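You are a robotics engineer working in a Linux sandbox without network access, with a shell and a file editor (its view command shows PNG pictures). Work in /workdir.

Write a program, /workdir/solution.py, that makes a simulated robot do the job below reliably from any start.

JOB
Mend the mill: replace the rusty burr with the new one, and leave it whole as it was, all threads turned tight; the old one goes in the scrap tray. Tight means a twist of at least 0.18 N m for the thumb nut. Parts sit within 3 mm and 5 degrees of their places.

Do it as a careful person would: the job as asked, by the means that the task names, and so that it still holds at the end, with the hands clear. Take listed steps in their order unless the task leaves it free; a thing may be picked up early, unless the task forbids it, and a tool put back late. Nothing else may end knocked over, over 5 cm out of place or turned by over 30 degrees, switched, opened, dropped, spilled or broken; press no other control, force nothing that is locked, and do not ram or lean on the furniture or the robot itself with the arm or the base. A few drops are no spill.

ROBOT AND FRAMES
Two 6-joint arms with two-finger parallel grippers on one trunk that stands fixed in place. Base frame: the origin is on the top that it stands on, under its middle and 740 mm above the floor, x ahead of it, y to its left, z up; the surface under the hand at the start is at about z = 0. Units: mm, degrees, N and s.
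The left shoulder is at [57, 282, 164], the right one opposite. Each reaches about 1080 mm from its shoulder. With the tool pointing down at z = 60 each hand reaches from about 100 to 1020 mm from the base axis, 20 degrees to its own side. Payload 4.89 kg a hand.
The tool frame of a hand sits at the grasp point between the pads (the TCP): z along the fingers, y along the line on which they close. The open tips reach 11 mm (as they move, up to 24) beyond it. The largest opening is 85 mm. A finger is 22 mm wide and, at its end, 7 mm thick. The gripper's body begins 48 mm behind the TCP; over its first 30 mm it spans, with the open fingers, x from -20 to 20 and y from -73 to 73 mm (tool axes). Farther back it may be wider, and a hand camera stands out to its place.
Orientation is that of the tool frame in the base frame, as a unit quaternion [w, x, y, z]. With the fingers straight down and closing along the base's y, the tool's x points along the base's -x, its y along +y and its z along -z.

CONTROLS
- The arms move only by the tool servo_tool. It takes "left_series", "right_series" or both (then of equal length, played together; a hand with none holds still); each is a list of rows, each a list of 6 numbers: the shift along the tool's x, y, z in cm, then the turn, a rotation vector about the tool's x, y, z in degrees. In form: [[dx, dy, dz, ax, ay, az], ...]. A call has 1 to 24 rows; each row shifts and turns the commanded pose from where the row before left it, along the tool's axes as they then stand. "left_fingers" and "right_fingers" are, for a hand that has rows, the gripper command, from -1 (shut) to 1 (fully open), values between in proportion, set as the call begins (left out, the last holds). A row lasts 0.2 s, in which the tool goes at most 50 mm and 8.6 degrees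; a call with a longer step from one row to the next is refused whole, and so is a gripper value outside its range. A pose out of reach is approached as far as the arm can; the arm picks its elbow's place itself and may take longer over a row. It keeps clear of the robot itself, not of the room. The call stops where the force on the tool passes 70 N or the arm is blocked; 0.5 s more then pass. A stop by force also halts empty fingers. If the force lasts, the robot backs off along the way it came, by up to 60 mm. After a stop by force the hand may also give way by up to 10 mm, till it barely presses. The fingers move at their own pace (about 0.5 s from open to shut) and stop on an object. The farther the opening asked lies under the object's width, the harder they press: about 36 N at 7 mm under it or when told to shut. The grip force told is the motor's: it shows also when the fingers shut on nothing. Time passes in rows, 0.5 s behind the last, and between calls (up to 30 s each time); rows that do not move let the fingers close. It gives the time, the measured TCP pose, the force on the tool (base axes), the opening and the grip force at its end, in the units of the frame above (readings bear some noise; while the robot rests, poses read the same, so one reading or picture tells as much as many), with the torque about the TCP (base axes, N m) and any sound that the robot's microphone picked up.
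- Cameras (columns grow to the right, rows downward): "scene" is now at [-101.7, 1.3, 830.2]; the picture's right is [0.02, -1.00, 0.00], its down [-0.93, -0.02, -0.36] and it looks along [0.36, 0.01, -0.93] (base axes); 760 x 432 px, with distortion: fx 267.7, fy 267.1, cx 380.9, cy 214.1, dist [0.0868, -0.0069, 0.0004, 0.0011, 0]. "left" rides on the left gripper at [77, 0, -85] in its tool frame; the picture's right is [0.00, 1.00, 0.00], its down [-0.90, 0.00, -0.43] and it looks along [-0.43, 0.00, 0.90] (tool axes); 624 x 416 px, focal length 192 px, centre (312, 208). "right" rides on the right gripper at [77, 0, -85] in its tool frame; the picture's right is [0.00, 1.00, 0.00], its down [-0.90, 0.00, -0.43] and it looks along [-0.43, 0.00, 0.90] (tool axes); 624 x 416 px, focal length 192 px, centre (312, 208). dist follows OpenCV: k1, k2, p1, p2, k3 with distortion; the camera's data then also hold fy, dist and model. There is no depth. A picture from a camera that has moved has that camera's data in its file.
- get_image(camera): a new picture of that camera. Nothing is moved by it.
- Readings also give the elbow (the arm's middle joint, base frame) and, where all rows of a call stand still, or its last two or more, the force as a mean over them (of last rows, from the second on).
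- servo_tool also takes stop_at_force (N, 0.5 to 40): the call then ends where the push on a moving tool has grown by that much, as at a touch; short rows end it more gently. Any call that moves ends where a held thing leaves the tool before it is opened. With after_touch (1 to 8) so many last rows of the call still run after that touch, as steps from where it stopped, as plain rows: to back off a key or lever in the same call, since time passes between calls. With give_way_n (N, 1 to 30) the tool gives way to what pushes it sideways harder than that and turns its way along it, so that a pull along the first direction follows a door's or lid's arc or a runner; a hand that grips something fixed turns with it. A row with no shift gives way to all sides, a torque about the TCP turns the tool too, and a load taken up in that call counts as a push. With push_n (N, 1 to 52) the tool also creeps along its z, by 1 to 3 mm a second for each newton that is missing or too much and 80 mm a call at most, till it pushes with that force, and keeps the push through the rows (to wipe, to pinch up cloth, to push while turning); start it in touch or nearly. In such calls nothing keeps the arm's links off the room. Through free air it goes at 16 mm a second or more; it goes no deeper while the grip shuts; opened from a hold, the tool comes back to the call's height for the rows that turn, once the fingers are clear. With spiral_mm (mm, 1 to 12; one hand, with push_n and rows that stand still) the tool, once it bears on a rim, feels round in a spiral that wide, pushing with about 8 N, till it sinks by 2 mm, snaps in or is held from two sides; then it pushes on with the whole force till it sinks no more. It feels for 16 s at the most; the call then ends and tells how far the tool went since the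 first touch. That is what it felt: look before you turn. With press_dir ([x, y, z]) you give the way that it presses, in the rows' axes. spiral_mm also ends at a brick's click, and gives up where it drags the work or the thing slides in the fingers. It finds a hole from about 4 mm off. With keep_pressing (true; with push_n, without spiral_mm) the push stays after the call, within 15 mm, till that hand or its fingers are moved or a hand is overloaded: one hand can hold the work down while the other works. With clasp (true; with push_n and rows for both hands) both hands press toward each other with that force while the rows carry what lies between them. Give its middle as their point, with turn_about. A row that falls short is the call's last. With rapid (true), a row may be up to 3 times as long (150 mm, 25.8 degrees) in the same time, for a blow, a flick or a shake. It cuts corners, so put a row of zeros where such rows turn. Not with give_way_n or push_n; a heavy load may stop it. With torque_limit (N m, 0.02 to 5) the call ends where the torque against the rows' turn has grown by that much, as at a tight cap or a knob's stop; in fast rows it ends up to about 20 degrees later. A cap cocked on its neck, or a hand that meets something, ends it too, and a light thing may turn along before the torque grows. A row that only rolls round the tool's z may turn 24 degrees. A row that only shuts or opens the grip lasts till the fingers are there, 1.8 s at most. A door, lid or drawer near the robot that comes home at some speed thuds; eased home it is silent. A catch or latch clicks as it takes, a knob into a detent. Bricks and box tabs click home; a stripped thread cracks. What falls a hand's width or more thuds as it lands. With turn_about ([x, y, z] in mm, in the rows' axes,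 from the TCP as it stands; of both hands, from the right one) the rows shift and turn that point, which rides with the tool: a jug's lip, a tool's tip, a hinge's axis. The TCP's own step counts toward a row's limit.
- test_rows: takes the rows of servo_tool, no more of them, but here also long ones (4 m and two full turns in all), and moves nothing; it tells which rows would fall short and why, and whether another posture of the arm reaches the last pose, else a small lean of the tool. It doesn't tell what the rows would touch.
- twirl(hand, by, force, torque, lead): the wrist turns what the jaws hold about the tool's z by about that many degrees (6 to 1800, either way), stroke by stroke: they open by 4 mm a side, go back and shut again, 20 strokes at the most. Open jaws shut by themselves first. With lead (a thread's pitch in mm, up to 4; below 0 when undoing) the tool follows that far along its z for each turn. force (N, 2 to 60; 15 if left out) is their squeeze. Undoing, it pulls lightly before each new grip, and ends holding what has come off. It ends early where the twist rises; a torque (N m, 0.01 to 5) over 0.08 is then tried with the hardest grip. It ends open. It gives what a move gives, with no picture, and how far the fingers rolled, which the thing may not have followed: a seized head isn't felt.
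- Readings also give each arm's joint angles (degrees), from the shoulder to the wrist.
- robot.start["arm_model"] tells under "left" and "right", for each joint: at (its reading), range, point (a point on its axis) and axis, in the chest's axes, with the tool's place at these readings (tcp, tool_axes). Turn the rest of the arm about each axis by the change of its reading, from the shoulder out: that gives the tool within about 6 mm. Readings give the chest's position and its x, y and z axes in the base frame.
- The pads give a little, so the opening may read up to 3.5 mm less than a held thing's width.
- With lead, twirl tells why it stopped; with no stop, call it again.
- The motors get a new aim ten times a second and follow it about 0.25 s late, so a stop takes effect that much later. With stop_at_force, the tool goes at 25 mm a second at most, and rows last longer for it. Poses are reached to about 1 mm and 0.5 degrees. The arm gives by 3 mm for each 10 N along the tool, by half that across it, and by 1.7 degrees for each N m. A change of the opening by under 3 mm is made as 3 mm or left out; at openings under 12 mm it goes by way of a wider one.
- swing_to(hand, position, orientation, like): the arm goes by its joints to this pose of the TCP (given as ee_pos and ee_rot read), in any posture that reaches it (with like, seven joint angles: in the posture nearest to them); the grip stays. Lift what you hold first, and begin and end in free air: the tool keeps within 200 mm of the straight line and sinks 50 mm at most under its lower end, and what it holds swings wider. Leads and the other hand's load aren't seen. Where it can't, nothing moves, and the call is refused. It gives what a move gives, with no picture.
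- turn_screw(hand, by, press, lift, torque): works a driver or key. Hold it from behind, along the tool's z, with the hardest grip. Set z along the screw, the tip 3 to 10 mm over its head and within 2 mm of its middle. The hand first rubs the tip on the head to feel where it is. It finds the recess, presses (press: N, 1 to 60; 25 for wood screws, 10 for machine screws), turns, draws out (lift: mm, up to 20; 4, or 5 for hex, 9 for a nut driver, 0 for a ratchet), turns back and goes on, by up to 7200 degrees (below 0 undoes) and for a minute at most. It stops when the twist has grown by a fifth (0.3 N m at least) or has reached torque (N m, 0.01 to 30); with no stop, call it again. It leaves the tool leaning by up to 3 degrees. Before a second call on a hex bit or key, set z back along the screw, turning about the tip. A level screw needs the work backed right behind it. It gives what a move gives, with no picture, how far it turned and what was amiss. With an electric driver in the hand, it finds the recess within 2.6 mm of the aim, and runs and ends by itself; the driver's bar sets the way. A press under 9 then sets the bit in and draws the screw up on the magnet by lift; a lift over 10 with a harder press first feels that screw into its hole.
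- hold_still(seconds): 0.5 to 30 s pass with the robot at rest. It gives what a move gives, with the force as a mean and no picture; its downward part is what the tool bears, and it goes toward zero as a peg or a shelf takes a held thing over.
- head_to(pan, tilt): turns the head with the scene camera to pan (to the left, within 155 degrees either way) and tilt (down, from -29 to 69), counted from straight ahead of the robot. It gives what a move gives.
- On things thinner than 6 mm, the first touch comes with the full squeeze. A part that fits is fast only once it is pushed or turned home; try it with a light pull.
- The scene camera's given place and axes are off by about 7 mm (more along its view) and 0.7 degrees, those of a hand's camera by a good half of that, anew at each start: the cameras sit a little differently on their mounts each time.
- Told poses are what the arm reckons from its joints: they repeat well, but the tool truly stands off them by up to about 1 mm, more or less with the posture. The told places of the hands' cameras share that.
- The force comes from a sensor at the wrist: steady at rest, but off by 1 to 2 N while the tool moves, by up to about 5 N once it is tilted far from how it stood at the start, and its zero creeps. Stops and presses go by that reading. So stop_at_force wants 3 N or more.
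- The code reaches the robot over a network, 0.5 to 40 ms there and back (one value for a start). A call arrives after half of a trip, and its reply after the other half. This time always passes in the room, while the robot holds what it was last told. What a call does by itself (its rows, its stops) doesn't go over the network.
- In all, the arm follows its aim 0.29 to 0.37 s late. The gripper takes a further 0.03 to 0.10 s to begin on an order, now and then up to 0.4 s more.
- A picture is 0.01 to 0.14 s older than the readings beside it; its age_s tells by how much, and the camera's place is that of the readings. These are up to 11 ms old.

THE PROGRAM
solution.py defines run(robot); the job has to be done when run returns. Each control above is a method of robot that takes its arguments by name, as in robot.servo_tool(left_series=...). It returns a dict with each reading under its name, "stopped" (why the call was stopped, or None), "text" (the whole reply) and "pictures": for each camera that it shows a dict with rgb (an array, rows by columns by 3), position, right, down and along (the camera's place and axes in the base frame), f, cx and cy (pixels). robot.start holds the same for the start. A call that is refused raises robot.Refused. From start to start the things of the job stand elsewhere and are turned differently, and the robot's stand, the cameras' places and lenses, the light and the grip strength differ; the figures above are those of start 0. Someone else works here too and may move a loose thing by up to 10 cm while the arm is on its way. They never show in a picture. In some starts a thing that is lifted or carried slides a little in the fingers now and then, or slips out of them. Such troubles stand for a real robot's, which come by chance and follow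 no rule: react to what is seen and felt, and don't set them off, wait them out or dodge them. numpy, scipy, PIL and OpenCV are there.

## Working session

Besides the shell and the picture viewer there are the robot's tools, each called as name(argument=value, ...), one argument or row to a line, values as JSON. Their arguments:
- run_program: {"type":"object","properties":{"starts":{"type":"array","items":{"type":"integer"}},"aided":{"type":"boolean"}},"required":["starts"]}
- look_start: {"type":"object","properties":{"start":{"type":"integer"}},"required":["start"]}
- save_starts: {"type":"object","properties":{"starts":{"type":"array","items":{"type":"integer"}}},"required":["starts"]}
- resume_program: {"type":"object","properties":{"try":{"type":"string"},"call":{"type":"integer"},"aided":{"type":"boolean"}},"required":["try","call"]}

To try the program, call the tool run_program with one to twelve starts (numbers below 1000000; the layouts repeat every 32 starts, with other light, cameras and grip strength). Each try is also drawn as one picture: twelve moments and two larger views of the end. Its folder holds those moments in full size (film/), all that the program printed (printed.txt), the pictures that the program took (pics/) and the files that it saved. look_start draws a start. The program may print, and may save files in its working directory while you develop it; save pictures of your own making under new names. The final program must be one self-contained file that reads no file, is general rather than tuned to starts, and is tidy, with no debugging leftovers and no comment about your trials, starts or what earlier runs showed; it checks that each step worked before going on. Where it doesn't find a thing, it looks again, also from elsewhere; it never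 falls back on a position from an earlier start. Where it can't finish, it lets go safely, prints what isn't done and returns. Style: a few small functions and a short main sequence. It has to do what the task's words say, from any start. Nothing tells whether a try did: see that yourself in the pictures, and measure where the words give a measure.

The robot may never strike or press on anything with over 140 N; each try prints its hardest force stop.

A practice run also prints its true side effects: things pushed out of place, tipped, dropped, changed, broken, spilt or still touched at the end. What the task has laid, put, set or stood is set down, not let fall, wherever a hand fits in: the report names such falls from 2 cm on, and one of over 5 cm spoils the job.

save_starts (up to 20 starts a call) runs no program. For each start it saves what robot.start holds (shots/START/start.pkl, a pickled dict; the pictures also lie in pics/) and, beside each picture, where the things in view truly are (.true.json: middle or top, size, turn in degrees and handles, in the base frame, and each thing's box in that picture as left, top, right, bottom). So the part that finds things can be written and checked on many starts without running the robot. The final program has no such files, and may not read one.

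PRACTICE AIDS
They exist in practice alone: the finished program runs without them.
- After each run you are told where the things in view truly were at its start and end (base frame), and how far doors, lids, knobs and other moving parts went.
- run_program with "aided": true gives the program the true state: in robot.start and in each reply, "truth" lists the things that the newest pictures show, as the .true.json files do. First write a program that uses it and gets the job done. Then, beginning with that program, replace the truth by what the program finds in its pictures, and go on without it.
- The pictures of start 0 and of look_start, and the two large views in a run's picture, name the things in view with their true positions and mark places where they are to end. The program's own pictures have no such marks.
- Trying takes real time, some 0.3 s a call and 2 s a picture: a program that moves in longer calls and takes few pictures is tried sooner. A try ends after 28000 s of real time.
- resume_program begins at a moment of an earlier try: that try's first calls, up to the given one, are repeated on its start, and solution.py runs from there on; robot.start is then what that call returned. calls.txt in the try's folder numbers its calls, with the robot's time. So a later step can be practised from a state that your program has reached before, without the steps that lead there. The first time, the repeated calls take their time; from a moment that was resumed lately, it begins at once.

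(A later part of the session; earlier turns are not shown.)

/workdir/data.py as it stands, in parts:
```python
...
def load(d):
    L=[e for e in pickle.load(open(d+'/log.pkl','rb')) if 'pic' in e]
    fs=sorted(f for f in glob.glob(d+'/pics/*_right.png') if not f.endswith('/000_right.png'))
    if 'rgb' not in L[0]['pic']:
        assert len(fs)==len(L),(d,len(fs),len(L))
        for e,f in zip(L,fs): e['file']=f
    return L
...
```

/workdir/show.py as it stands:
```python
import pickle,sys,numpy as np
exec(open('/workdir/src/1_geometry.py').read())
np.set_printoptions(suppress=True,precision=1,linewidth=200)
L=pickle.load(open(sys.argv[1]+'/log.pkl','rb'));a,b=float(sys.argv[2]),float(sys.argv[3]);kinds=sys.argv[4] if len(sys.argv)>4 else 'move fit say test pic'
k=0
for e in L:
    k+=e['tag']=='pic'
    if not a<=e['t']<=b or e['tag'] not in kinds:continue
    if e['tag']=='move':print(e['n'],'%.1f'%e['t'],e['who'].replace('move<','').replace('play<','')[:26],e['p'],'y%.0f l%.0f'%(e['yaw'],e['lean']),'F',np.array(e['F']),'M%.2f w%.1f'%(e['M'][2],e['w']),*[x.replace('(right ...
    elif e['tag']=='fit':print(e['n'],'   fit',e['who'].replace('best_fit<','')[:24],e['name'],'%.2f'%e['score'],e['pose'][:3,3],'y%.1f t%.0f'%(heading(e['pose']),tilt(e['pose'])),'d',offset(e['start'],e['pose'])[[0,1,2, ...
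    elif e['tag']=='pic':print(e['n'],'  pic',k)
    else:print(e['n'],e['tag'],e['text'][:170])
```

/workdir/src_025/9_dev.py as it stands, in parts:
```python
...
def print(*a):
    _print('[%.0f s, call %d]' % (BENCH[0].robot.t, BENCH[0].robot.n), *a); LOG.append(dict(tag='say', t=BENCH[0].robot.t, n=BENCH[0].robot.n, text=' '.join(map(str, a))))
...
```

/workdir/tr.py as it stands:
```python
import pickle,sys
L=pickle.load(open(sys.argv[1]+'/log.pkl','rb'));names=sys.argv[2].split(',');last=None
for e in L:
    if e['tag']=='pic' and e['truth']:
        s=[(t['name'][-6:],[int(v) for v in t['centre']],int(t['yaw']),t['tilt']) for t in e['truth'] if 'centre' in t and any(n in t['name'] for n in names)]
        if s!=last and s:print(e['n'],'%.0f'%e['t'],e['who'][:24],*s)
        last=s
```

View /workdir/pics/sp.png

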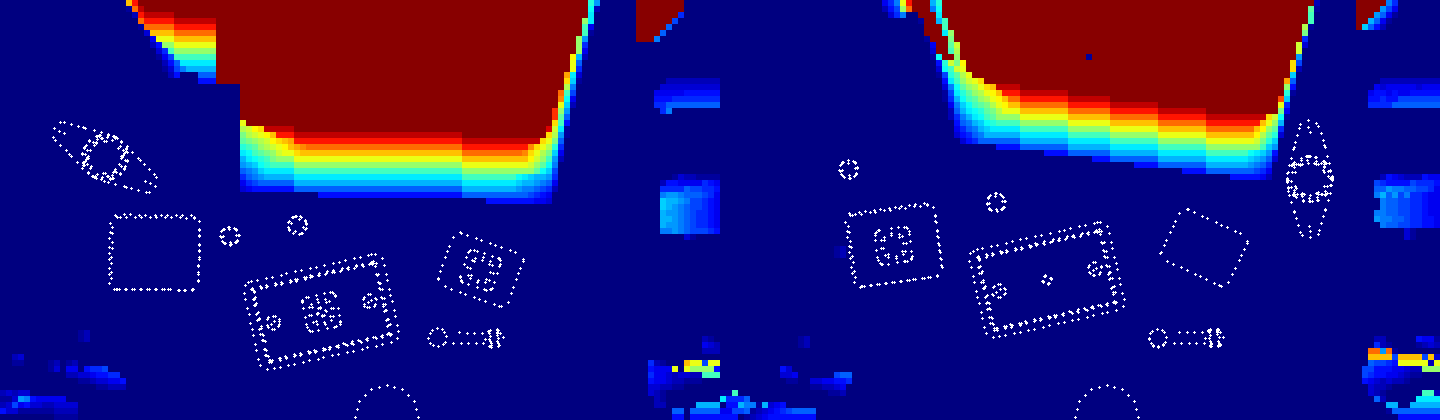

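View /workdir/pics/n1.png

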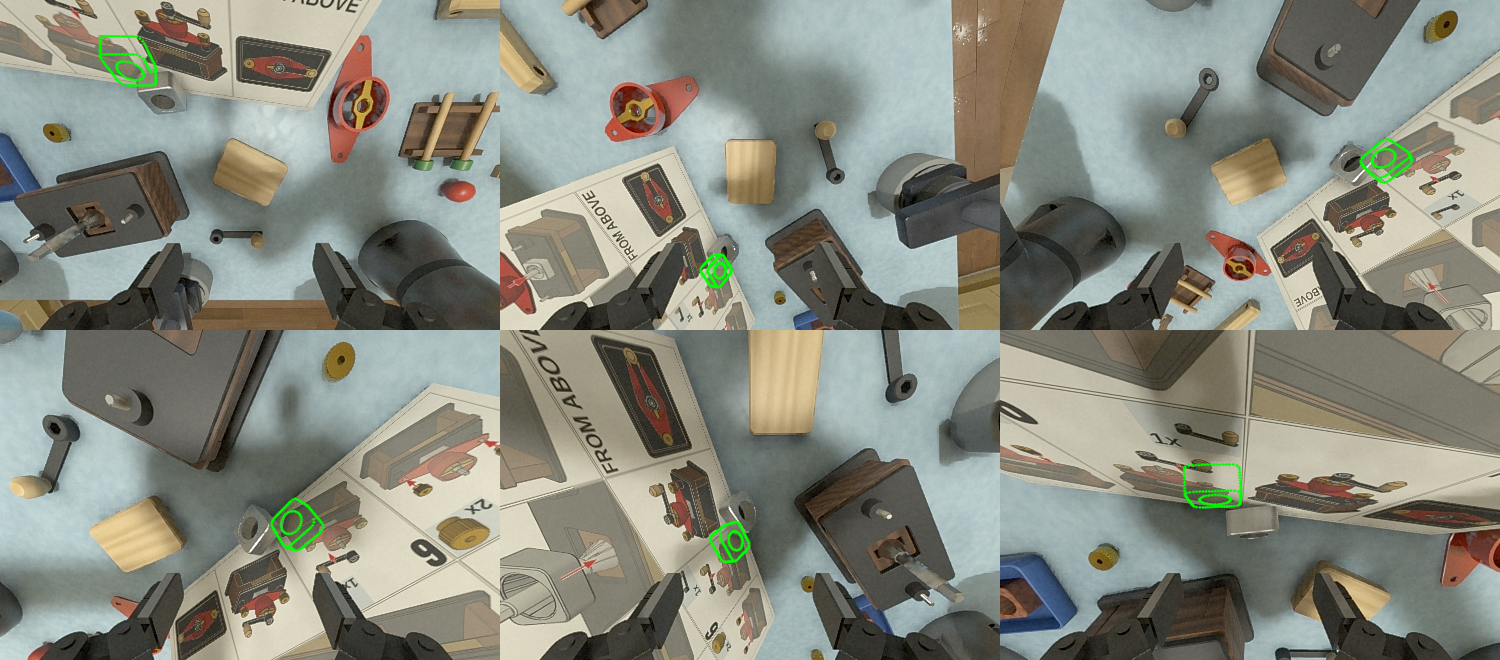

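```bash
cd /workdir && python3 tr.py runs/027_start26 nut | cut -c1-170; python3 show.py runs/027_start26 520 880 | grep -v "track<hover\|roll" | awk '/screw_on/{c++; if(c>6 && c<44)next; if(c>48 && c<84)next} {print}' | cut -c1-190
```

```text
6 10 look<survey<run ('mb nut', [211, 125, 114], -88, 0) ('mb nut', [215, -7, 114], -88, 0)
82 177 look<set_down<park ('mb nut', [211, 125, 114], -88, 0) ('mb nut', [270, -88, 10], -119, 0)
132 273 look<set_down<park ('mb nut', [283, 210, 10], -58, 0) ('mb nut', [270, -88, 10], -119, 0)
224 406 look<take<fetch ('mb nut', [283, 210, 10], -58, 0) ('mb nut', [269, -88, 10], -119, 0)
229 412 look<hover<insert ('mb nut', [283, 210, 10], -58, 0) ('mb nut', [215, -7, 133], -87, 0)
277 512 look<check_seated<fit_pa ('mb nut', [283, 210, 10], -58, 0) ('mb nut', [214, -7, 114], -104, 0)
354 669 look<set_down<fetch ('mb nut', [325, -172, 13], -119, 90) ('mb nut', [214, -7, 114], -104, 0)
376 700 look<look_around<find_lo ('mb nut', [313, -169, 12], -142, 61) ('mb nut', [214, -7, 114], -104, 0)
404 766 look<set_down<fetch ('mb nut', [300, -165, 10], -165, 0) ('mb nut', [214, -7, 114], -104, 0)
413 777 look<take<fetch ('mb nut', [299, -164, 10], -167, 1) ('mb nut', [214, -7, 114], -104, 0)
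418 785 look<hover<insert ('mb nut', [213, 125, 134], -131, 1) ('mb nut', [214, -7, 114], -104, 0)
484 865 look<look_around<find_lo ('mb nut', [211, 124, 119], 176, 0) ('mb nut', [214, -7, 114], -104, 0)
517 947 look<hover<insert ('mb nut', [211, 124, 134], -82, 6) ('mb nut', [214, -7, 114], -104, 0)
592 1048 look<look_around<find_lo ('mb nut', [211, 125, 118], 176, 0) ('mb nut', [214, -7, 114], -104, 0)
630 1134 look<hover<insert ('mb nut', [210, 124, 134], -162, 5) ('mb nut', [214, -7, 114], -104, 0)
676 1236 look<check_seated<fit_pa ('mb nut', [210, 124, 114], 178, 0) ('mb nut', [214, -8, 114], -104, 0)
284 520.0 take [283.4 211.5  66.9] y90 l0 F [0.  0.4 0. ] M0.00 w41.9
285 522.5 take [283.5 211.5  29. ] y90 l0 F [-0.7  0.5  0.1] M-0.02 w41.9
286 523.8 grip<take [283.4 211.5  28.9] y90 l0 F [-0.5  0.3 -0.1] M-0.01 w26.1
287   pic 39
287    fit track<take<fetch thumb nut 0.53 [283.  211.3   0. ] y-59.7 t0 d [-0.3  0.3 -0.  -0. ]
288 526.2 lift_off [283.4 211.5  43.3] y90 l0 F [-0.5  0.5 -0.8] M0.01 w26.1
289 527.4 arrive [283.6 210.7 161.5] y90 l0 F [-0.3  0.4  0. ] M-0.01 w0.0 heard: thud stopped in row 4 : the held thing left the tool
289 say Trying again: the thumb nut slipped out of the fingers.
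290 529.1 back_off [283.6 210.7 206.5] y90 l0 F [ 0.1  0.2 -0.1] M-0.02 w0.0
291 530.8 grip<find_loose [283.6 210.7 206.3] y90 l0 F [-0.5  0.1 -0.1] M-0.01 w85.1
292 532.4 arrive [283.9 210.7 219.6] y90 l0 F [-0.1  0.5 -0.3] M-0.02 w85.1
293 535.5 arrive [284.  210.9 219.4] y180 l0 F [-0.2  0.6 -0.4] M-0.04 w85.1
294   pic 40
295 539.7 arrive [282.8 210.9 219.7] y65 l0 F [0.1 0.7 0.1] M-0.02 w85.1
296   pic 41
297 544.2 arrive [282.8 210.7 219.9] y-50 l0 F [-0.2  0.1 -0.1] M0.00 w85.1
298   pic 42
298    fit find_loose<bring<run thumb nut 0.03 [283.7 210.4 133. ] y-59.8 t1 d [ 0.4 -0.2  0.4 -0. ]
299 547.4 arrive [328.4 215.5 219.5] y-50 l0 F [-0.6  0.3  0. ] M0.00 w85.1
300 548.9 arrive [328.5 215.7 152.5] y-50 l0 F [-0.3  0.4  0.2] M-0.01 w85.1
301   pic 43
302 553.4 arrive [328.4 215.8 152.6] y65 l0 F [0.3 0.1 0.1] M-0.01 w85.1
303 554.5 arrive [328.2 215.9 151.5] y65 l0 F [0.  0.4 0.1] M0.01 w85.1
304   pic 44
305 556.6 arrive [328.1 215.8 191.8] y65 l0 F [ 0.2  0.6 -0.3] M-0.02 w85.1
306 560.3 arrive [328.1 216.  191.6] y180 l0 F [ 0.   0.8 -0.3] M0.01 w85.1
307 562.0 arrive [328.2 215.5  92.2] y180 l0 F [0.  0.5 0. ] M0.00 w85.1
308   pic 45
308    fit fit_lying<find_loose<bri thumb nut 0.45 [325.5 215.3  20. ] y180.0 t180 d [ 0.3 -0.5 -0.   0.3]
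310 581.4 arrive [328.3 215.3 142.1] y180 l0 F [ 0.   0.5 -0.6] M-0.01 w85.1
311 584.1 arrive [286.  234.8 142.1] y154 l45 F [ 0.   0.  -0.2] M-0.03 w42.2
312 585.6 arrive [286.2 234.5  61.7] y154 l45 F [-0.1 -0.5 -0.2] M0.05 w42.2 right hand out of reach, approached as far as the arm can: row 4 (row 4: the arm would meet the other arm; sho
313 586.5 arrive [286.7 234.6  60.9] y154 l45 F [ 0.3 -0.1 -0.6] M-0.01 w42.2 right hand out of reach, approached as far as the arm can: row 1 (row 1: the arm would meet the other arm; sho
313 say Trying again: the hand did not get to the thumb nut.
314 587.8 grip<back_off [286.7 234.6  60.8] y154 l45 F [ 0.1 -0.4 -0.4] M0.04 w50.5
315 588.6 back_off [286.7 234.6  60.9] y154 l45 F [ 0.5 -0.5 -0.2] M0.02 w50.5 right hand out of reach, approached as far as the arm can: row 1 (row 1: the arm would meet the other arm; sho
316 590.3 arrive [286.3 234.7 199.7] y154 l45 F [ 0.1 -0.7 -0.3] M-0.01 w50.5
317 591.6 grip<find_loose [286.3 234.7 199.8] y154 l45 F [-0.1 -0.4 -0.3] M-0.04 w85.1
318 593.2 arrive [286.5 234.6 220.4] y154 l45 F [-0.2 -0.1 -0.3] M-0.04 w85.1
319 595.9 arrive [324.6 215.6 219.9] y180 l0 F [-0.4 -0.1 -0.5] M-0.01 w85.1
320   pic 46
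321 600.4 arrive [326.1 215.6 219.4] y65 l0 F [-0.3  0.4 -0.4] M-0.01 w85.1
322   pic 47
323 605.0 arrive [326.  215.4 219.5] y-50 l0 F [-0.1  0.4 -0.3] M-0.03 w85.1
324   pic 48
324    fit find_loose<bring<run thumb nut 0.52 [325.  215.3  20.3] y100.0 t177 d [-0.6 -0.   0.3  0.1]
325 607.8 arrive [325.9 215.5 219.4] y-50 l0 F [-0.2  0.  -0.1] M-0.02 w85.1
326 609.4 arrive [325.9 215.2 137.7] y-50 l0 F [-0.5  0.3  0.1] M0.01 w85.1
327   pic 49
328 611.2 arrive [326.  214.9 148. ] y-50 l0 F [ 0.   0.3 -0.3] M-0.04 w85.1
329 614.9 arrive [325.5 214.7 147.2] y65 l0 F [-0.6  0.4 -0.5] M-0.01 w85.1
330 616.0 arrive [325.7 214.9 137. ] y65 l0 F [0.1 0.2 0.4] M0.00 w85.1
331   pic 50
332 618.0 arrive [325.7 214.9 186.6] y65 l0 F [-0.1 -0.1 -0.3] M-0.01 w85.1
333 621.7 arrive [325.4 214.9 186.9] y180 l0 F [-0.2  0.4  0.1] M-0.01 w85.1
334 623.6 arrive [325.9 214.4  86.7] y180 l0 F [0.2 0.2 0. ] M-0.02 w85.1
335   pic 51
335    fit fit_lying<find_loose<bri thumb nut 0.51 [325.7 215.1  20. ] y183.8 t180 d [ 0.1  0.2 -0.   0.2]
337 642.1 arrive [325.9 215.1 137. ] y180 l0 F [-0.1 -0.1  0.1] M0.00 w85.1
338 644.8 arrive [285.9 236.  136.5] y153 l45 F [-0.2 -0.6  0.4] M0.03 w42.2
339 646.3 arrive [286.3 235.3  60.4] y153 l45 F [ 0.  -0.5  0. ] M0.03 w42.2 right hand out of reach, approached as far as the arm can: row 4 (row 4: the arm would meet the other arm; sho
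340 647.4 arrive [286.3 235.2  58.1] y153 l45 F [-0.2 -0.6 -0.1] M0.04 w41.9
341   pic 52
341    fit track<approach<fetch thumb nut 0.51 [324.9 215.9  20. ] y99.0 t180 d [-0.8  0.8 -0.   0.2]
342 649.3 take [289.9 233.8  52. ] y153 l45 F [ 0.2 -0.8  0.3] M0.04 w41.9
343 651.8 take [313.3 220.9  25.2] y153 l45 F [-0.3 -0.2  0. ] M0.01 w41.9
344 653.0 grip<take [313.3 221.   25.5] y153 l45 F [-0.3 -0.9 -0.1] M0.07 w26.1
345 654.8 lift_off [313.6 221.   40.8] y153 l45 F [-0.3 -1.  -0.6] M0.06 w26.1
348 658.0 arrive [314.5 222.1 223.2] y153 l45 F [-0.3 -0.7 -0.7] M0.03 w26.1
349 661.3 arrive [ 343.4 -172.1  225. ] y150 l45 F [ 0.4  0.9 -0.6] M0.09 w26.1
350 663.8 arrive [ 342.7 -172.8   44.2] y150 l45 F [ 0.   1.3 -0.4] M0.11 w26.1
351 665.7 set_down [ 342.8 -173.1   26.8] y150 l45 F [0.1 1.  1. ] M0.08 w26.1 stopped in row 7 : the force on the tool changed by as much as was asked
352 667.0 grip<release [ 342.7 -173.1   26.8] y150 l45 F [-0.3  1.1  0. ] M0.11 w41.6
353 668.7 release [ 370.3 -188.9   58.6] y150 l45 F [-0.3  1.  -0.1] M0.10 w41.6
354   pic 53
354    fit track<set_down<fetch thumb nut 0.55 [ 328.8 -174.9   12.1] y146.4 t90 d [-9.2 -4.5  0.  -3.3]
356 674.0 arrive [ 280.5 -142.    58.9] y146 l45 F [ 0.1 -0.5  0.3] M0.00 w41.6
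357 675.1 arrive [ 280.5 -142.2   58. ] y146 l45 F [-0.3 -0.7 -0.2] M0.04 w41.6
358   pic 54
358    fit track<approach<fetch thumb nut 0.48 [ 333.1 -175.8   12.1] y150.0 t90 d [ 4.3 -0.9 -0.   3.6]
360 678.0 arrive [ 282.1 -146.7   57.9] y150 l45 F [ 0.1 -0.8 -0.5] M0.02 w41.6
361 679.1 arrive [ 282.1 -146.6   57.9] y150 l45 F [-0.4 -0.2 -0.4] M-0.01 w41.6
362   pic 55
362    fit track<approach<fetch thumb nut 0.41 [ 333.3 -175.6   12.1] y151.2 t90 d [ 0.2  0.2 -0.   1.2]
363 681.0 take [ 286.6 -150.2   52. ] y151 l45 F [-0.3 -1.   0.2] M0.07 w41.6
364 683.5 take [ 310.1 -163.2   24.8] y151 l45 F [ 0.2 -0.8  0.2] M0.03 w41.6
365 684.8 grip<take [ 310.  -163.2   24.8] y151 l45 F [-0.2 -0.9  0. ] M0.03 w25.7
366 686.5 lift_off [ 310.2 -163.2   39.7] y151 l45 F [ 0.2 -0.7 -0.6] M0.02 w25.7
369 688.9 arrive [ 310.2 -163.5   53.2] y151 l45 F [-0.1 -0.5 -0.8] M0.00 w25.7
370 691.4 arrive [ 310.8 -169.8   53.7] y150 l31 F [-0.1  0.9  0. ] M0.07 w0.0 stopped in row 10 : the held thing left the tool
370 say Trying again: the thumb nut slipped out of the fingers.
371 692.8 back_off [ 330.3 -181.4   93.1] y151 l30 F [ 0.2  0.6 -0.1] M0.04 w0.0
372 694.3 arrive [ 330.2 -181.6  200. ] y151 l30 F [ 0.2  0.4 -0.3] M0.03 w0.0
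373 696.0 grip<find_loose [ 330.5 -181.5  199.9] y150 l31 F [ 0.2  0.3 -0.4] M0.03 w85.1
374 697.6 arrive [ 330.4 -181.5  220.2] y151 l30 F [ 0.3  0.9 -0.4] M0.05 w85.1
375 700.1 arrive [ 306.2 -167.2  220. ] y180 l0 F [ 0.4 -0.3 -0.3] M-0.02 w85.1
376   pic 56
377 704.4 arrive [ 305.9 -167.4  220.2] y65 l0 F [ 0.3  0.  -0.1] M0.00 w85.1
378   pic 57
379 708.7 arrive [ 305.9 -167.4  219.9] y-50 l0 F [-0.3  0.5 -0.2] M-0.02 w85.1
380 709.8 arrive [ 305.9 -167.4  219.9] y-50 l0 F [-0.4  0.4 -0.3] M-0.03 w85.1
381   pic 58
381    fit find_loose<bring<run thumb nut 0.10 [ 306.1 -168.4   23. ] y204.2 t15 d [ 0.2 -1.2 -2.  -0.1]
382 712.6 arrive [ 312.3 -168.4  219.9] y-50 l0 F [-0.4  0.   0. ] M-0.02 w85.1
383 714.6 arrive [ 311.4 -167.9   91.8] y-50 l0 F [0.2 0.1 0. ] M-0.01 w85.1
384   pic 59
385 718.9 arrive [ 311.9 -167.8   91.9] y65 l0 F [-0.1 -0.2 -0.1] M0.00 w85.1
386   pic 60
387 723.4 arrive [ 311.9 -167.7   92. ] y180 l0 F [0.  0.4 0. ] M0.00 w85.1
388   pic 61
388    fit fit_lying<find_loose<bri thumb nut 0.49 [ 321.2 -172.6    7.9] y-116.4 t63 d [-0.   0.   0.  -0.2]
390 747.5 arrive [ 274.  -147.8   92.4] y153 l43 F [ 0.4 -0.6 -0.2] M0.00 w41.9
391 748.8 arrive [ 273.1 -147.9   58.3] y152 l43 F [-0.2 -0.7 -0.1] M0.03 w41.9
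392   pic 62
392    fit track<approach<fetch thumb nut 0.64 [ 320.7 -171.6    7.9] y187.0 t63 d [-0.5  0.9 -0.   1.4]
393 750.5 take [ 277.7 -149.9   53.3] y154 l43 F [ 0.2 -0.6 -0.4] M0.02 w41.9
394 753.0 take [ 300.7 -161.3   25.7] y154 l43 F [-0.1 -0.7 -0.2] M0.02 w41.9
395 754.3 grip<take [ 300.7 -161.3   25.8] y154 l43 F [-0.3 -0.7  0.2] M0.07 w25.1
396 756.0 lift_off [ 301.2 -161.5   40.4] y154 l43 F [-0.2 -0.4 -0.8] M-0.01 w25.1
399 758.4 arrive [ 301.  -161.7   46.1] y153 l43 F [ 0.4 -1.  -0.6] M0.02 w25.1
400 761.1 arrive [ 305.8 -168.6   46.2] y150 l21 F [-0.4  0.4 -0.8] M0.00 w25.1
401 763.0 set_down [ 306.2 -168.3   29.3] y150 l21 F [-0.4  0.5  0.5] M0.01 w25.1 stopped in row 7 : the force on the tool changed by as much as was asked
402 764.3 grip<release [ 306.2 -168.3   29.2] y150 l21 F [-0.6  0.1 -0.4] M-0.01 w42.2
403 766.0 release [ 319.2 -176.2   71.3] y150 l20 F [-0.2  0.6 -0.5] M0.00 w42.2
404   pic 63
404    fit track<set_down<fetch thumb nut 0.60 [ 300.  -164.5    0. ] y205.1 t0 d [-1.   0.8  0.  -0.5]
407 767.7 arrive [ 319.4 -176.3   74.2] y150 l21 F [-0.3  0.4 -0.2] M-0.01 w42.2
408 771.4 arrive [ 300.7 -164.8   74.4] y55 l0 F [ 0.  -0.5 -0.7] M-0.02 w42.2
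409   pic 64
409    fit track<approach<fetch thumb nut 0.57 [ 300.6 -163.9   -0. ] y205.3 t0 d [ 0.6  0.6 -0.   0.2]
410 773.2 take [ 300.8 -163.9   66.7] y55 l0 F [-0.1 -0.1 -0.1] M-0.01 w42.2
411 775.7 take [ 300.1 -163.9   28.3] y55 l0 F [-0.5 -0.4 -0.4] M-0.03 w42.2
412 777.0 grip<take [ 300.  -163.8   28.3] y55 l0 F [-0.2 -0.5 -0.2] M-0.02 w25.1
413   pic 65
413    fit track<take<fetch thumb nut 0.58 [ 299.7 -162.6    0. ] y205.3 t0 d [-0.4  0.9 -0.  -0. ]
414 779.3 lift_off [ 299.9 -163.8   43.7] y55 l0 F [-0.4  0.  -1.1] M-0.03 w25.1
415 781.3 arrive [ 300.5 -163.7  211.7] y55 l0 F [-0.2 -0.3 -1.5] M-0.01 w25.1
416 783.8 arrive [213.4 125.5 212.2] y91 l0 F [-0.4  0.  -0.8] M-0.01 w25.1
417 785.3 arrive [213.7 126.  152.4] y91 l0 F [-0.2  0.  -0.9] M-0.02 w25.1
418   pic 66
418    fit measure_hold<hover<inser thumb nut 0.46 [212.8 126.7 124.4] y-118.8 t1 d [ 0.  -0.   0.3  0.1]
419 787.7 insert [212.1 124.6 152.5] y91 l0 F [-0.3 -0.1 -0.7] M-0.02 w25.1
420 789.5 insert [211.3 125.4 138. ] y91 l0 F [-0.1  0.   0.3] M-0.04 w25.1 stopped in row 6 : the force on the tool changed by as much as was asked
421 790.9 grip<screw_on [211.3 125.4 138. ] y91 l0 F [-0.2 -0.3 -0.1] M-0.03 w36.0
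422 792.7 screw_on<fit_part [211.8 124.9 139. ] y205 l0 F [-0.4  0.  -0.7] M-0.04 w36.0
423 794.0 grip<screw_on [211.9 124.7 139. ] y205 l0 F [ 0.1 -1.1 -0.2] M-0.05 w25.7
424 797.5 screw_on<fit_part [211.2 124.7 138.6] y-13 l0 F [-0.9  0.4 -0.2] M-0.01 w25.7 stopped in row 11 : the torque grew by the amount asked
425 798.8 grip<screw_on [211.2 124.7 138.6] y-10 l0 F [-0.9 -0.2  0.1] M-0.02 w35.6
426 801.3 screw_on<fit_part [210.8 124.5 133. ] y153 l0 F [ 0.1 -0.1  0.2] M0.00 w35.6
464 843.0 screw_on<fit_part [211.7 124.7 132.8] y5 l0 F [-0.2  0.5  0.2] M0.02 w25.1
465 844.1 screw_on<fit_part [211.7 124.7 132.8] y1 l0 F [-0.2  0.1 -0.1] M-0.01 w25.1
466 845.2 screw_on<fit_part [211.7 124.7 132.8] y-3 l0 F [-0.3  0.2  0.2] M0.02 w25.1
467 846.3 screw_on<fit_part [211.7 124.7 132.8] y-7 l0 F [-0.6  0.2  0.2] M0.02 w25.1
468 847.4 screw_on<fit_part [211.7 124.7 132.8] y-11 l0 F [-0.2  0.5  0. ] M-0.01 w25.1
477 say Trying again: the thumb nut does not get tight.
478 858.5 grip<back_off [211.7 124.6 132.6] y-47 l0 F [0.1 0.  0.1] M0.00 w33.3
479 860.2 back_off [211.3 124.5 177.8] y-47 l0 F [-0.6 -0.1 -0.7] M-0.03 w33.3
480 861.3 arrive [211.2 124.3 199.9] y-47 l0 F [-0.1  0.2 -1.2] M-0.02 w33.3
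481 862.8 grip<find_loose [211.2 124.3 199.7] y-47 l0 F [-0.2  0.  -1.2] M-0.02 w84.8
482 864.3 arrive [211.  124.3 219.8] y-47 l0 F [-0.2  0.2 -0.6] M-0.02 w84.8
483 865.4 arrive [212.5 126.6 219.8] y-47 l0 F [-0.7 -0.5  0. ] M-0.03 w84.8
484   pic 67
485 870.6 arrive [212.6 126.6 219.6] y65 l0 F [-0.4  0.3 -0.2] M-0.03 w84.8
486   pic 68
487 875.5 arrive [212.5 126.7 219.3] y180 l0 F [-0.4  0.6 -0.2] M-0.04 w84.8
488   pic 69
488    fit find_loose<bring<run thumb nut 0.26 [212.5 125.3 123.6] y-118.8 t4 d [-0.3 -1.4 -0.5  0.1]
489 879.6 arrive [215.9 127.5 219.2] y180 l0 F [-0.5  0.1 -0.4] M-0.03 w84.8
```

```bash
cd /workdir && python3 show.py runs/027_start26 900 1000 | awk '/screw_on/{c++; if(c>12)next} {print}' | cut -c1-190 | tail -32; cat > t8.py <<'E'
import pickle,glob,sys,numpy as np
for r in sorted(glob.glob('runs/02[357]_start*')):
    L=[e for e in pickle.load(open(r+'/log.pkl','rb')) if e['tag']=='move'];tot=0;out=[];steps=[]
    for a,e in zip(L,L[1:]):
        if 'torque_limit' in e['opt']:
            tot+=a['yaw']-e['yaw']
            if any('torque' in x for x in e['ex']):out.append('%.1f M%.2f'%(tot/360,e['M'][2]));tot=0
        elif e['who'].startswith('play<screw_on') and 1<a['yaw']-e['yaw']<7:steps.append(e['M'][2])
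        elif steps:out.append('[%d: %s]'%(len(steps),' '.join('%.2f'%s for s in steps[-4:])));steps=[]
    print(r[5:],*out)
E
python3 t8.py
```

```text
503 919.4 take [209.6 124.6 139. ] y62 l5 F [ 0.   0.2 -0.6] M-0.01 w41.6
504 920.6 grip<take [211.1 124.1 139.4] y62 l5 F [ 3.9 -2.   0.3] M-0.04 w25.7
505 922.4 grip<unscrew [211.2 124.1 139.4] y62 l5 F [ 0.1  0.4 -0.2] M-0.02 w35.6
506 924.5 unscrew<fetch [210.4 124.2 139.1] y-80 l5 F [-0.4  0.2 -0.6] M-0.01 w35.6
507 925.8 grip<unscrew [210.6 124.2 139.3] y-80 l5 F [0.7 0.4 0.1] M-0.02 w25.1
508 928.9 unscrew<fetch [211.4 123.7 138.9] y205 l5 F [ 2.8 -2.5 -0.2] M-0.04 w25.7
509 930.4 unscrew<fetch [211.4 123.7 139. ] y205 l5 F [ 4.  -0.3 -9. ] M-0.03 w25.7
510 932.1 grip<unscrew [211.4 123.7 138.9] y206 l5 F [-0.4  0.6  0.1] M-0.01 w36.3
511 935.4 unscrew<fetch [210.5 123.6 142.7] y-80 l5 F [-0.6  0.7 -0.6] M-0.01 w36.3
512 936.6 grip<unscrew [210.6 123.6 142.8] y-80 l5 F [0.1 0.9 0. ] M-0.01 w26.1
513 939.7 unscrew<fetch [209.9 122.4 143.4] y205 l5 F [-1.5 -3.9  1.2] M-0.06 w26.1
514 941.2 unscrew<fetch [209.4 123.3 147.1] y205 l5 F [-0.6  0.2 -1.1] M-0.04 w25.7
515 942.9 lift_off [209.8 123.6 161.7] y205 l5 F [-0.2  0.3 -0.9] M-0.03 w25.7
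516 946.6 hover [210.3 125.5 156. ] y91 l5 F [-0.5 -0.2 -0.7] M0.01 w25.7
517   pic 74
517    fit track<hover<insert mill 0.69 [212.   59.7  -0. ] y-88.6 t0 d [-0.6 -0.  -0.   0.1]
517    fit measure_hold<hover<inser thumb nut 0.50 [210.3 125.6 124.3] y-88.6 t0 d [-0.   0.   1.4  0.1]
518 949.7 insert [210.2 125.5 156. ] y92 l5 F [-0.6  0.2 -0.8] M0.00 w25.7
519 951.4 insert [210.3 126.2 146.3] y91 l5 F [-2.8 -1.8 -0.7] M-0.04 w25.7 stopped in row 6 : the force on the tool changed by as much as was asked
520 952.4 insert<fit_part [210.2 125.4 143. ] y92 l5 F [-2.7  1.6  3.4] M-0.01 w25.7
521 954.1 grip<screw_on [210.2 125.4 143. ] y92 l5 F [-0.4  0.2  0.1] M-0.01 w36.3
522 956.0 screw_on<fit_part [211.1 125.  137.7] y205 l5 F [-0.3  0.  -0.1] M-0.02 w36.3
523 957.3 grip<screw_on [210.7 126.1 137.7] y205 l5 F [-1.5  4.6  0.1] M-0.01 w25.1
524 961.6 screw_on<fit_part [210.5 125.8 137.1] y-80 l5 F [-4.   4.3  0. ] M0.02 w25.1
525 963.3 grip<screw_on [210.5 125.8 137.1] y-81 l5 F [0.  0.5 0. ] M-0.02 w36.0
526 966.6 screw_on<fit_part [211.2 124.8 135.9] y205 l6 F [-0.4  0.2 -0.1] M0.01 w36.0
527 967.9 grip<screw_on [210.7 125.8 136.4] y205 l5 F [-1.3  3.1 -0.1] M0.00 w26.4
528 971.5 screw_on<fit_part [210.6 125.9 136.2] y-80 l5 F [-3.7  3.8 -0.1] M0.02 w26.1
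529 973.2 grip<screw_on [210.6 125.9 136.2] y-80 l5 F [-0.6  0.2 -0.1] M-0.02 w35.6
530 976.5 screw_on<fit_part [211.  125.3 136.2] y205 l5 F [-0.6  0.2 -0.4] M-0.02 w35.6
531 977.8 grip<screw_on [210.7 125.8 136.5] y205 l5 F [-2.1  3.2  1.8] M-0.05 w26.1
532 979.2 screw_on<fit_part [210.7 125.5 136.2] y144 l5 F [-0.4  0.1 -0.1] M-0.02 w25.1 stopped in row 4 : the torque grew by the amount asked
023_start0 6.1 M-0.24 [4: 0.05 -0.07 0.19 0.30] 6.1 M-0.04 [7: 0.00 0.05 0.24 0.42]
023_start1 6.0 M-0.19 [4: 0.21 0.25 0.26 0.38] 6.1 M-0.25 [1: 0.33]
023_start10
023_start11 6.1 M-0.34 [4: 0.13 0.00 0.21 0.34] 6.1 M-0.23 [1: 0.25]
023_start2 6.1 M-0.27 [5: 0.01 0.19 0.17 0.37] 6.0 M-0.20 [3: 0.21 0.26 0.34]
023_start3 6.1 M-0.22 [3: 0.04 0.17 0.29] 6.0 M-0.22 [3: 0.10 0.21 0.36]
023_start4 6.0 M-0.15 [2: 0.24 0.31] 6.1 M0.02 [8: 0.22 0.11 0.06 0.31]
023_start5
023_start6 6.1 M-0.12 [4: 0.11 0.25 0.24 0.34] 6.0 M0.00 [7: 0.14 0.22 0.28 0.31]
023_start7 6.0 M-0.11 [6: 0.25 0.10 0.10 0.29] 6.0 M-0.09 [3: 0.22 0.27 0.37] 6.2 M-0.01 [5: 0.15 0.10 0.16 0.43]
023_start8 6.0 M-0.02 [5: 0.21 0.27 0.29 0.33] 6.0 M-0.31 [2: 0.25 0.39]
023_start9 6.1 M-0.04 [10: 0.09 -0.06 0.27 0.32]
025_start10
025_start12 6.0 M-0.22 [4: 0.16 0.29 0.24 0.36] 6.0 M-0.19 [4: 0.16 0.28 0.23 0.42]
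025_start13 6.1 M0.03 [6: 0.10 0.18 0.28 0.31] 6.0 M-0.05 [13: 0.17 0.22 0.27 0.35]
025_start14 6.0 M-0.16 [7: 0.31 0.17 0.30 0.42] 6.0 M-0.15 [5: 0.13 0.23 0.30 0.37]
025_start15 6.1 M0.05 [7: 0.21 0.26 0.22 0.36] 6.0 M-0.14 [3: 0.19 0.22 0.35]
025_start16
025_start17 6.0 M-0.28 [3: 0.04 0.06 0.37] 6.1 M-0.13 [6: 0.03 0.23 0.25 0.31]
025_start18 6.0 M-0.26 [3: 0.01 0.21 0.28] 6.1 M-0.02 [4: 0.00 0.05 0.12 0.31]
025_start19 6.0 M-0.23 [2: 0.21 0.31] 6.0 M-0.29 [2: 0.22 0.28]
025_start20 6.0 M-0.14 [3: 0.20 0.22 0.32] 6.0 M-0.11 [4: 0.18 0.21 0.27 0.33]
025_start5 6.1 M-0.20 [4: 0.07 0.24 0.26 0.34] 6.1 M-0.16 [7: 0.09 0.00 0.14 0.31]
025_start9 6.1 M0.03 [5: 0.14 0.19 0.25 0.32] 6.0 M0.00 [5: 0.14 0.24 0.29 0.35]
027_start10
027_start12 6.0 M-0.08 [4: 0.20 0.25 0.29 0.33] 6.0 M-0.21 [3: 0.09 0.24 0.34]
027_start16 6.0 M-0.30 [3: -0.02 -0.02 0.28] 6.0 M-0.25 [2: 0.22 0.30]
027_start21 6.0 M-0.26 [2: 0.00 0.33] 6.0 M-0.22 [2: 0.22 0.30]
027_start22 6.1 M-0.14 [6: 0.09 0.20 0.24 0.32] 6.1 M-0.01 [3: 0.07 0.14 0.29]
027_start24 6.0 M-0.18 [2: 0.23 0.32] 6.0 M-0.24 [2: 0.26 0.36]
027_start25 6.0 M-0.33 [3: 0.12 0.20 0.39] 6.0 M-0.27 [1: 0.28]
027_start26 6.0 M-0.06 [8: 0.11 0.17 0.25 0.31] 0.6 M-0.01 [50: 0.02 -0.01 0.03 0.00] 1.8 M-0.02 [50: -0.01 0.02 0.01 -0.02] 6.0 M-0.21 [5: 0.01 0.23 0.23 0.30]
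027_start27 6.0 M-0.25 [2: 0.14 0.29] 6.0 M-0.28 [2: 0.17 0.34]
027_start29 6.1 M-0.18 [3: 0.20 0.25 0.32] 6.0 M0.00 [1: 0.42]
027_start30 6.0 M-0.28 [2: 0.07 0.27] 6.0 M-0.26 [2: 0.13 0.28]
027_start31 6.0 M-0.16 [3: 0.19 0.27 0.32] 6.1 M-0.24 [2: 0.14 0.31]
```

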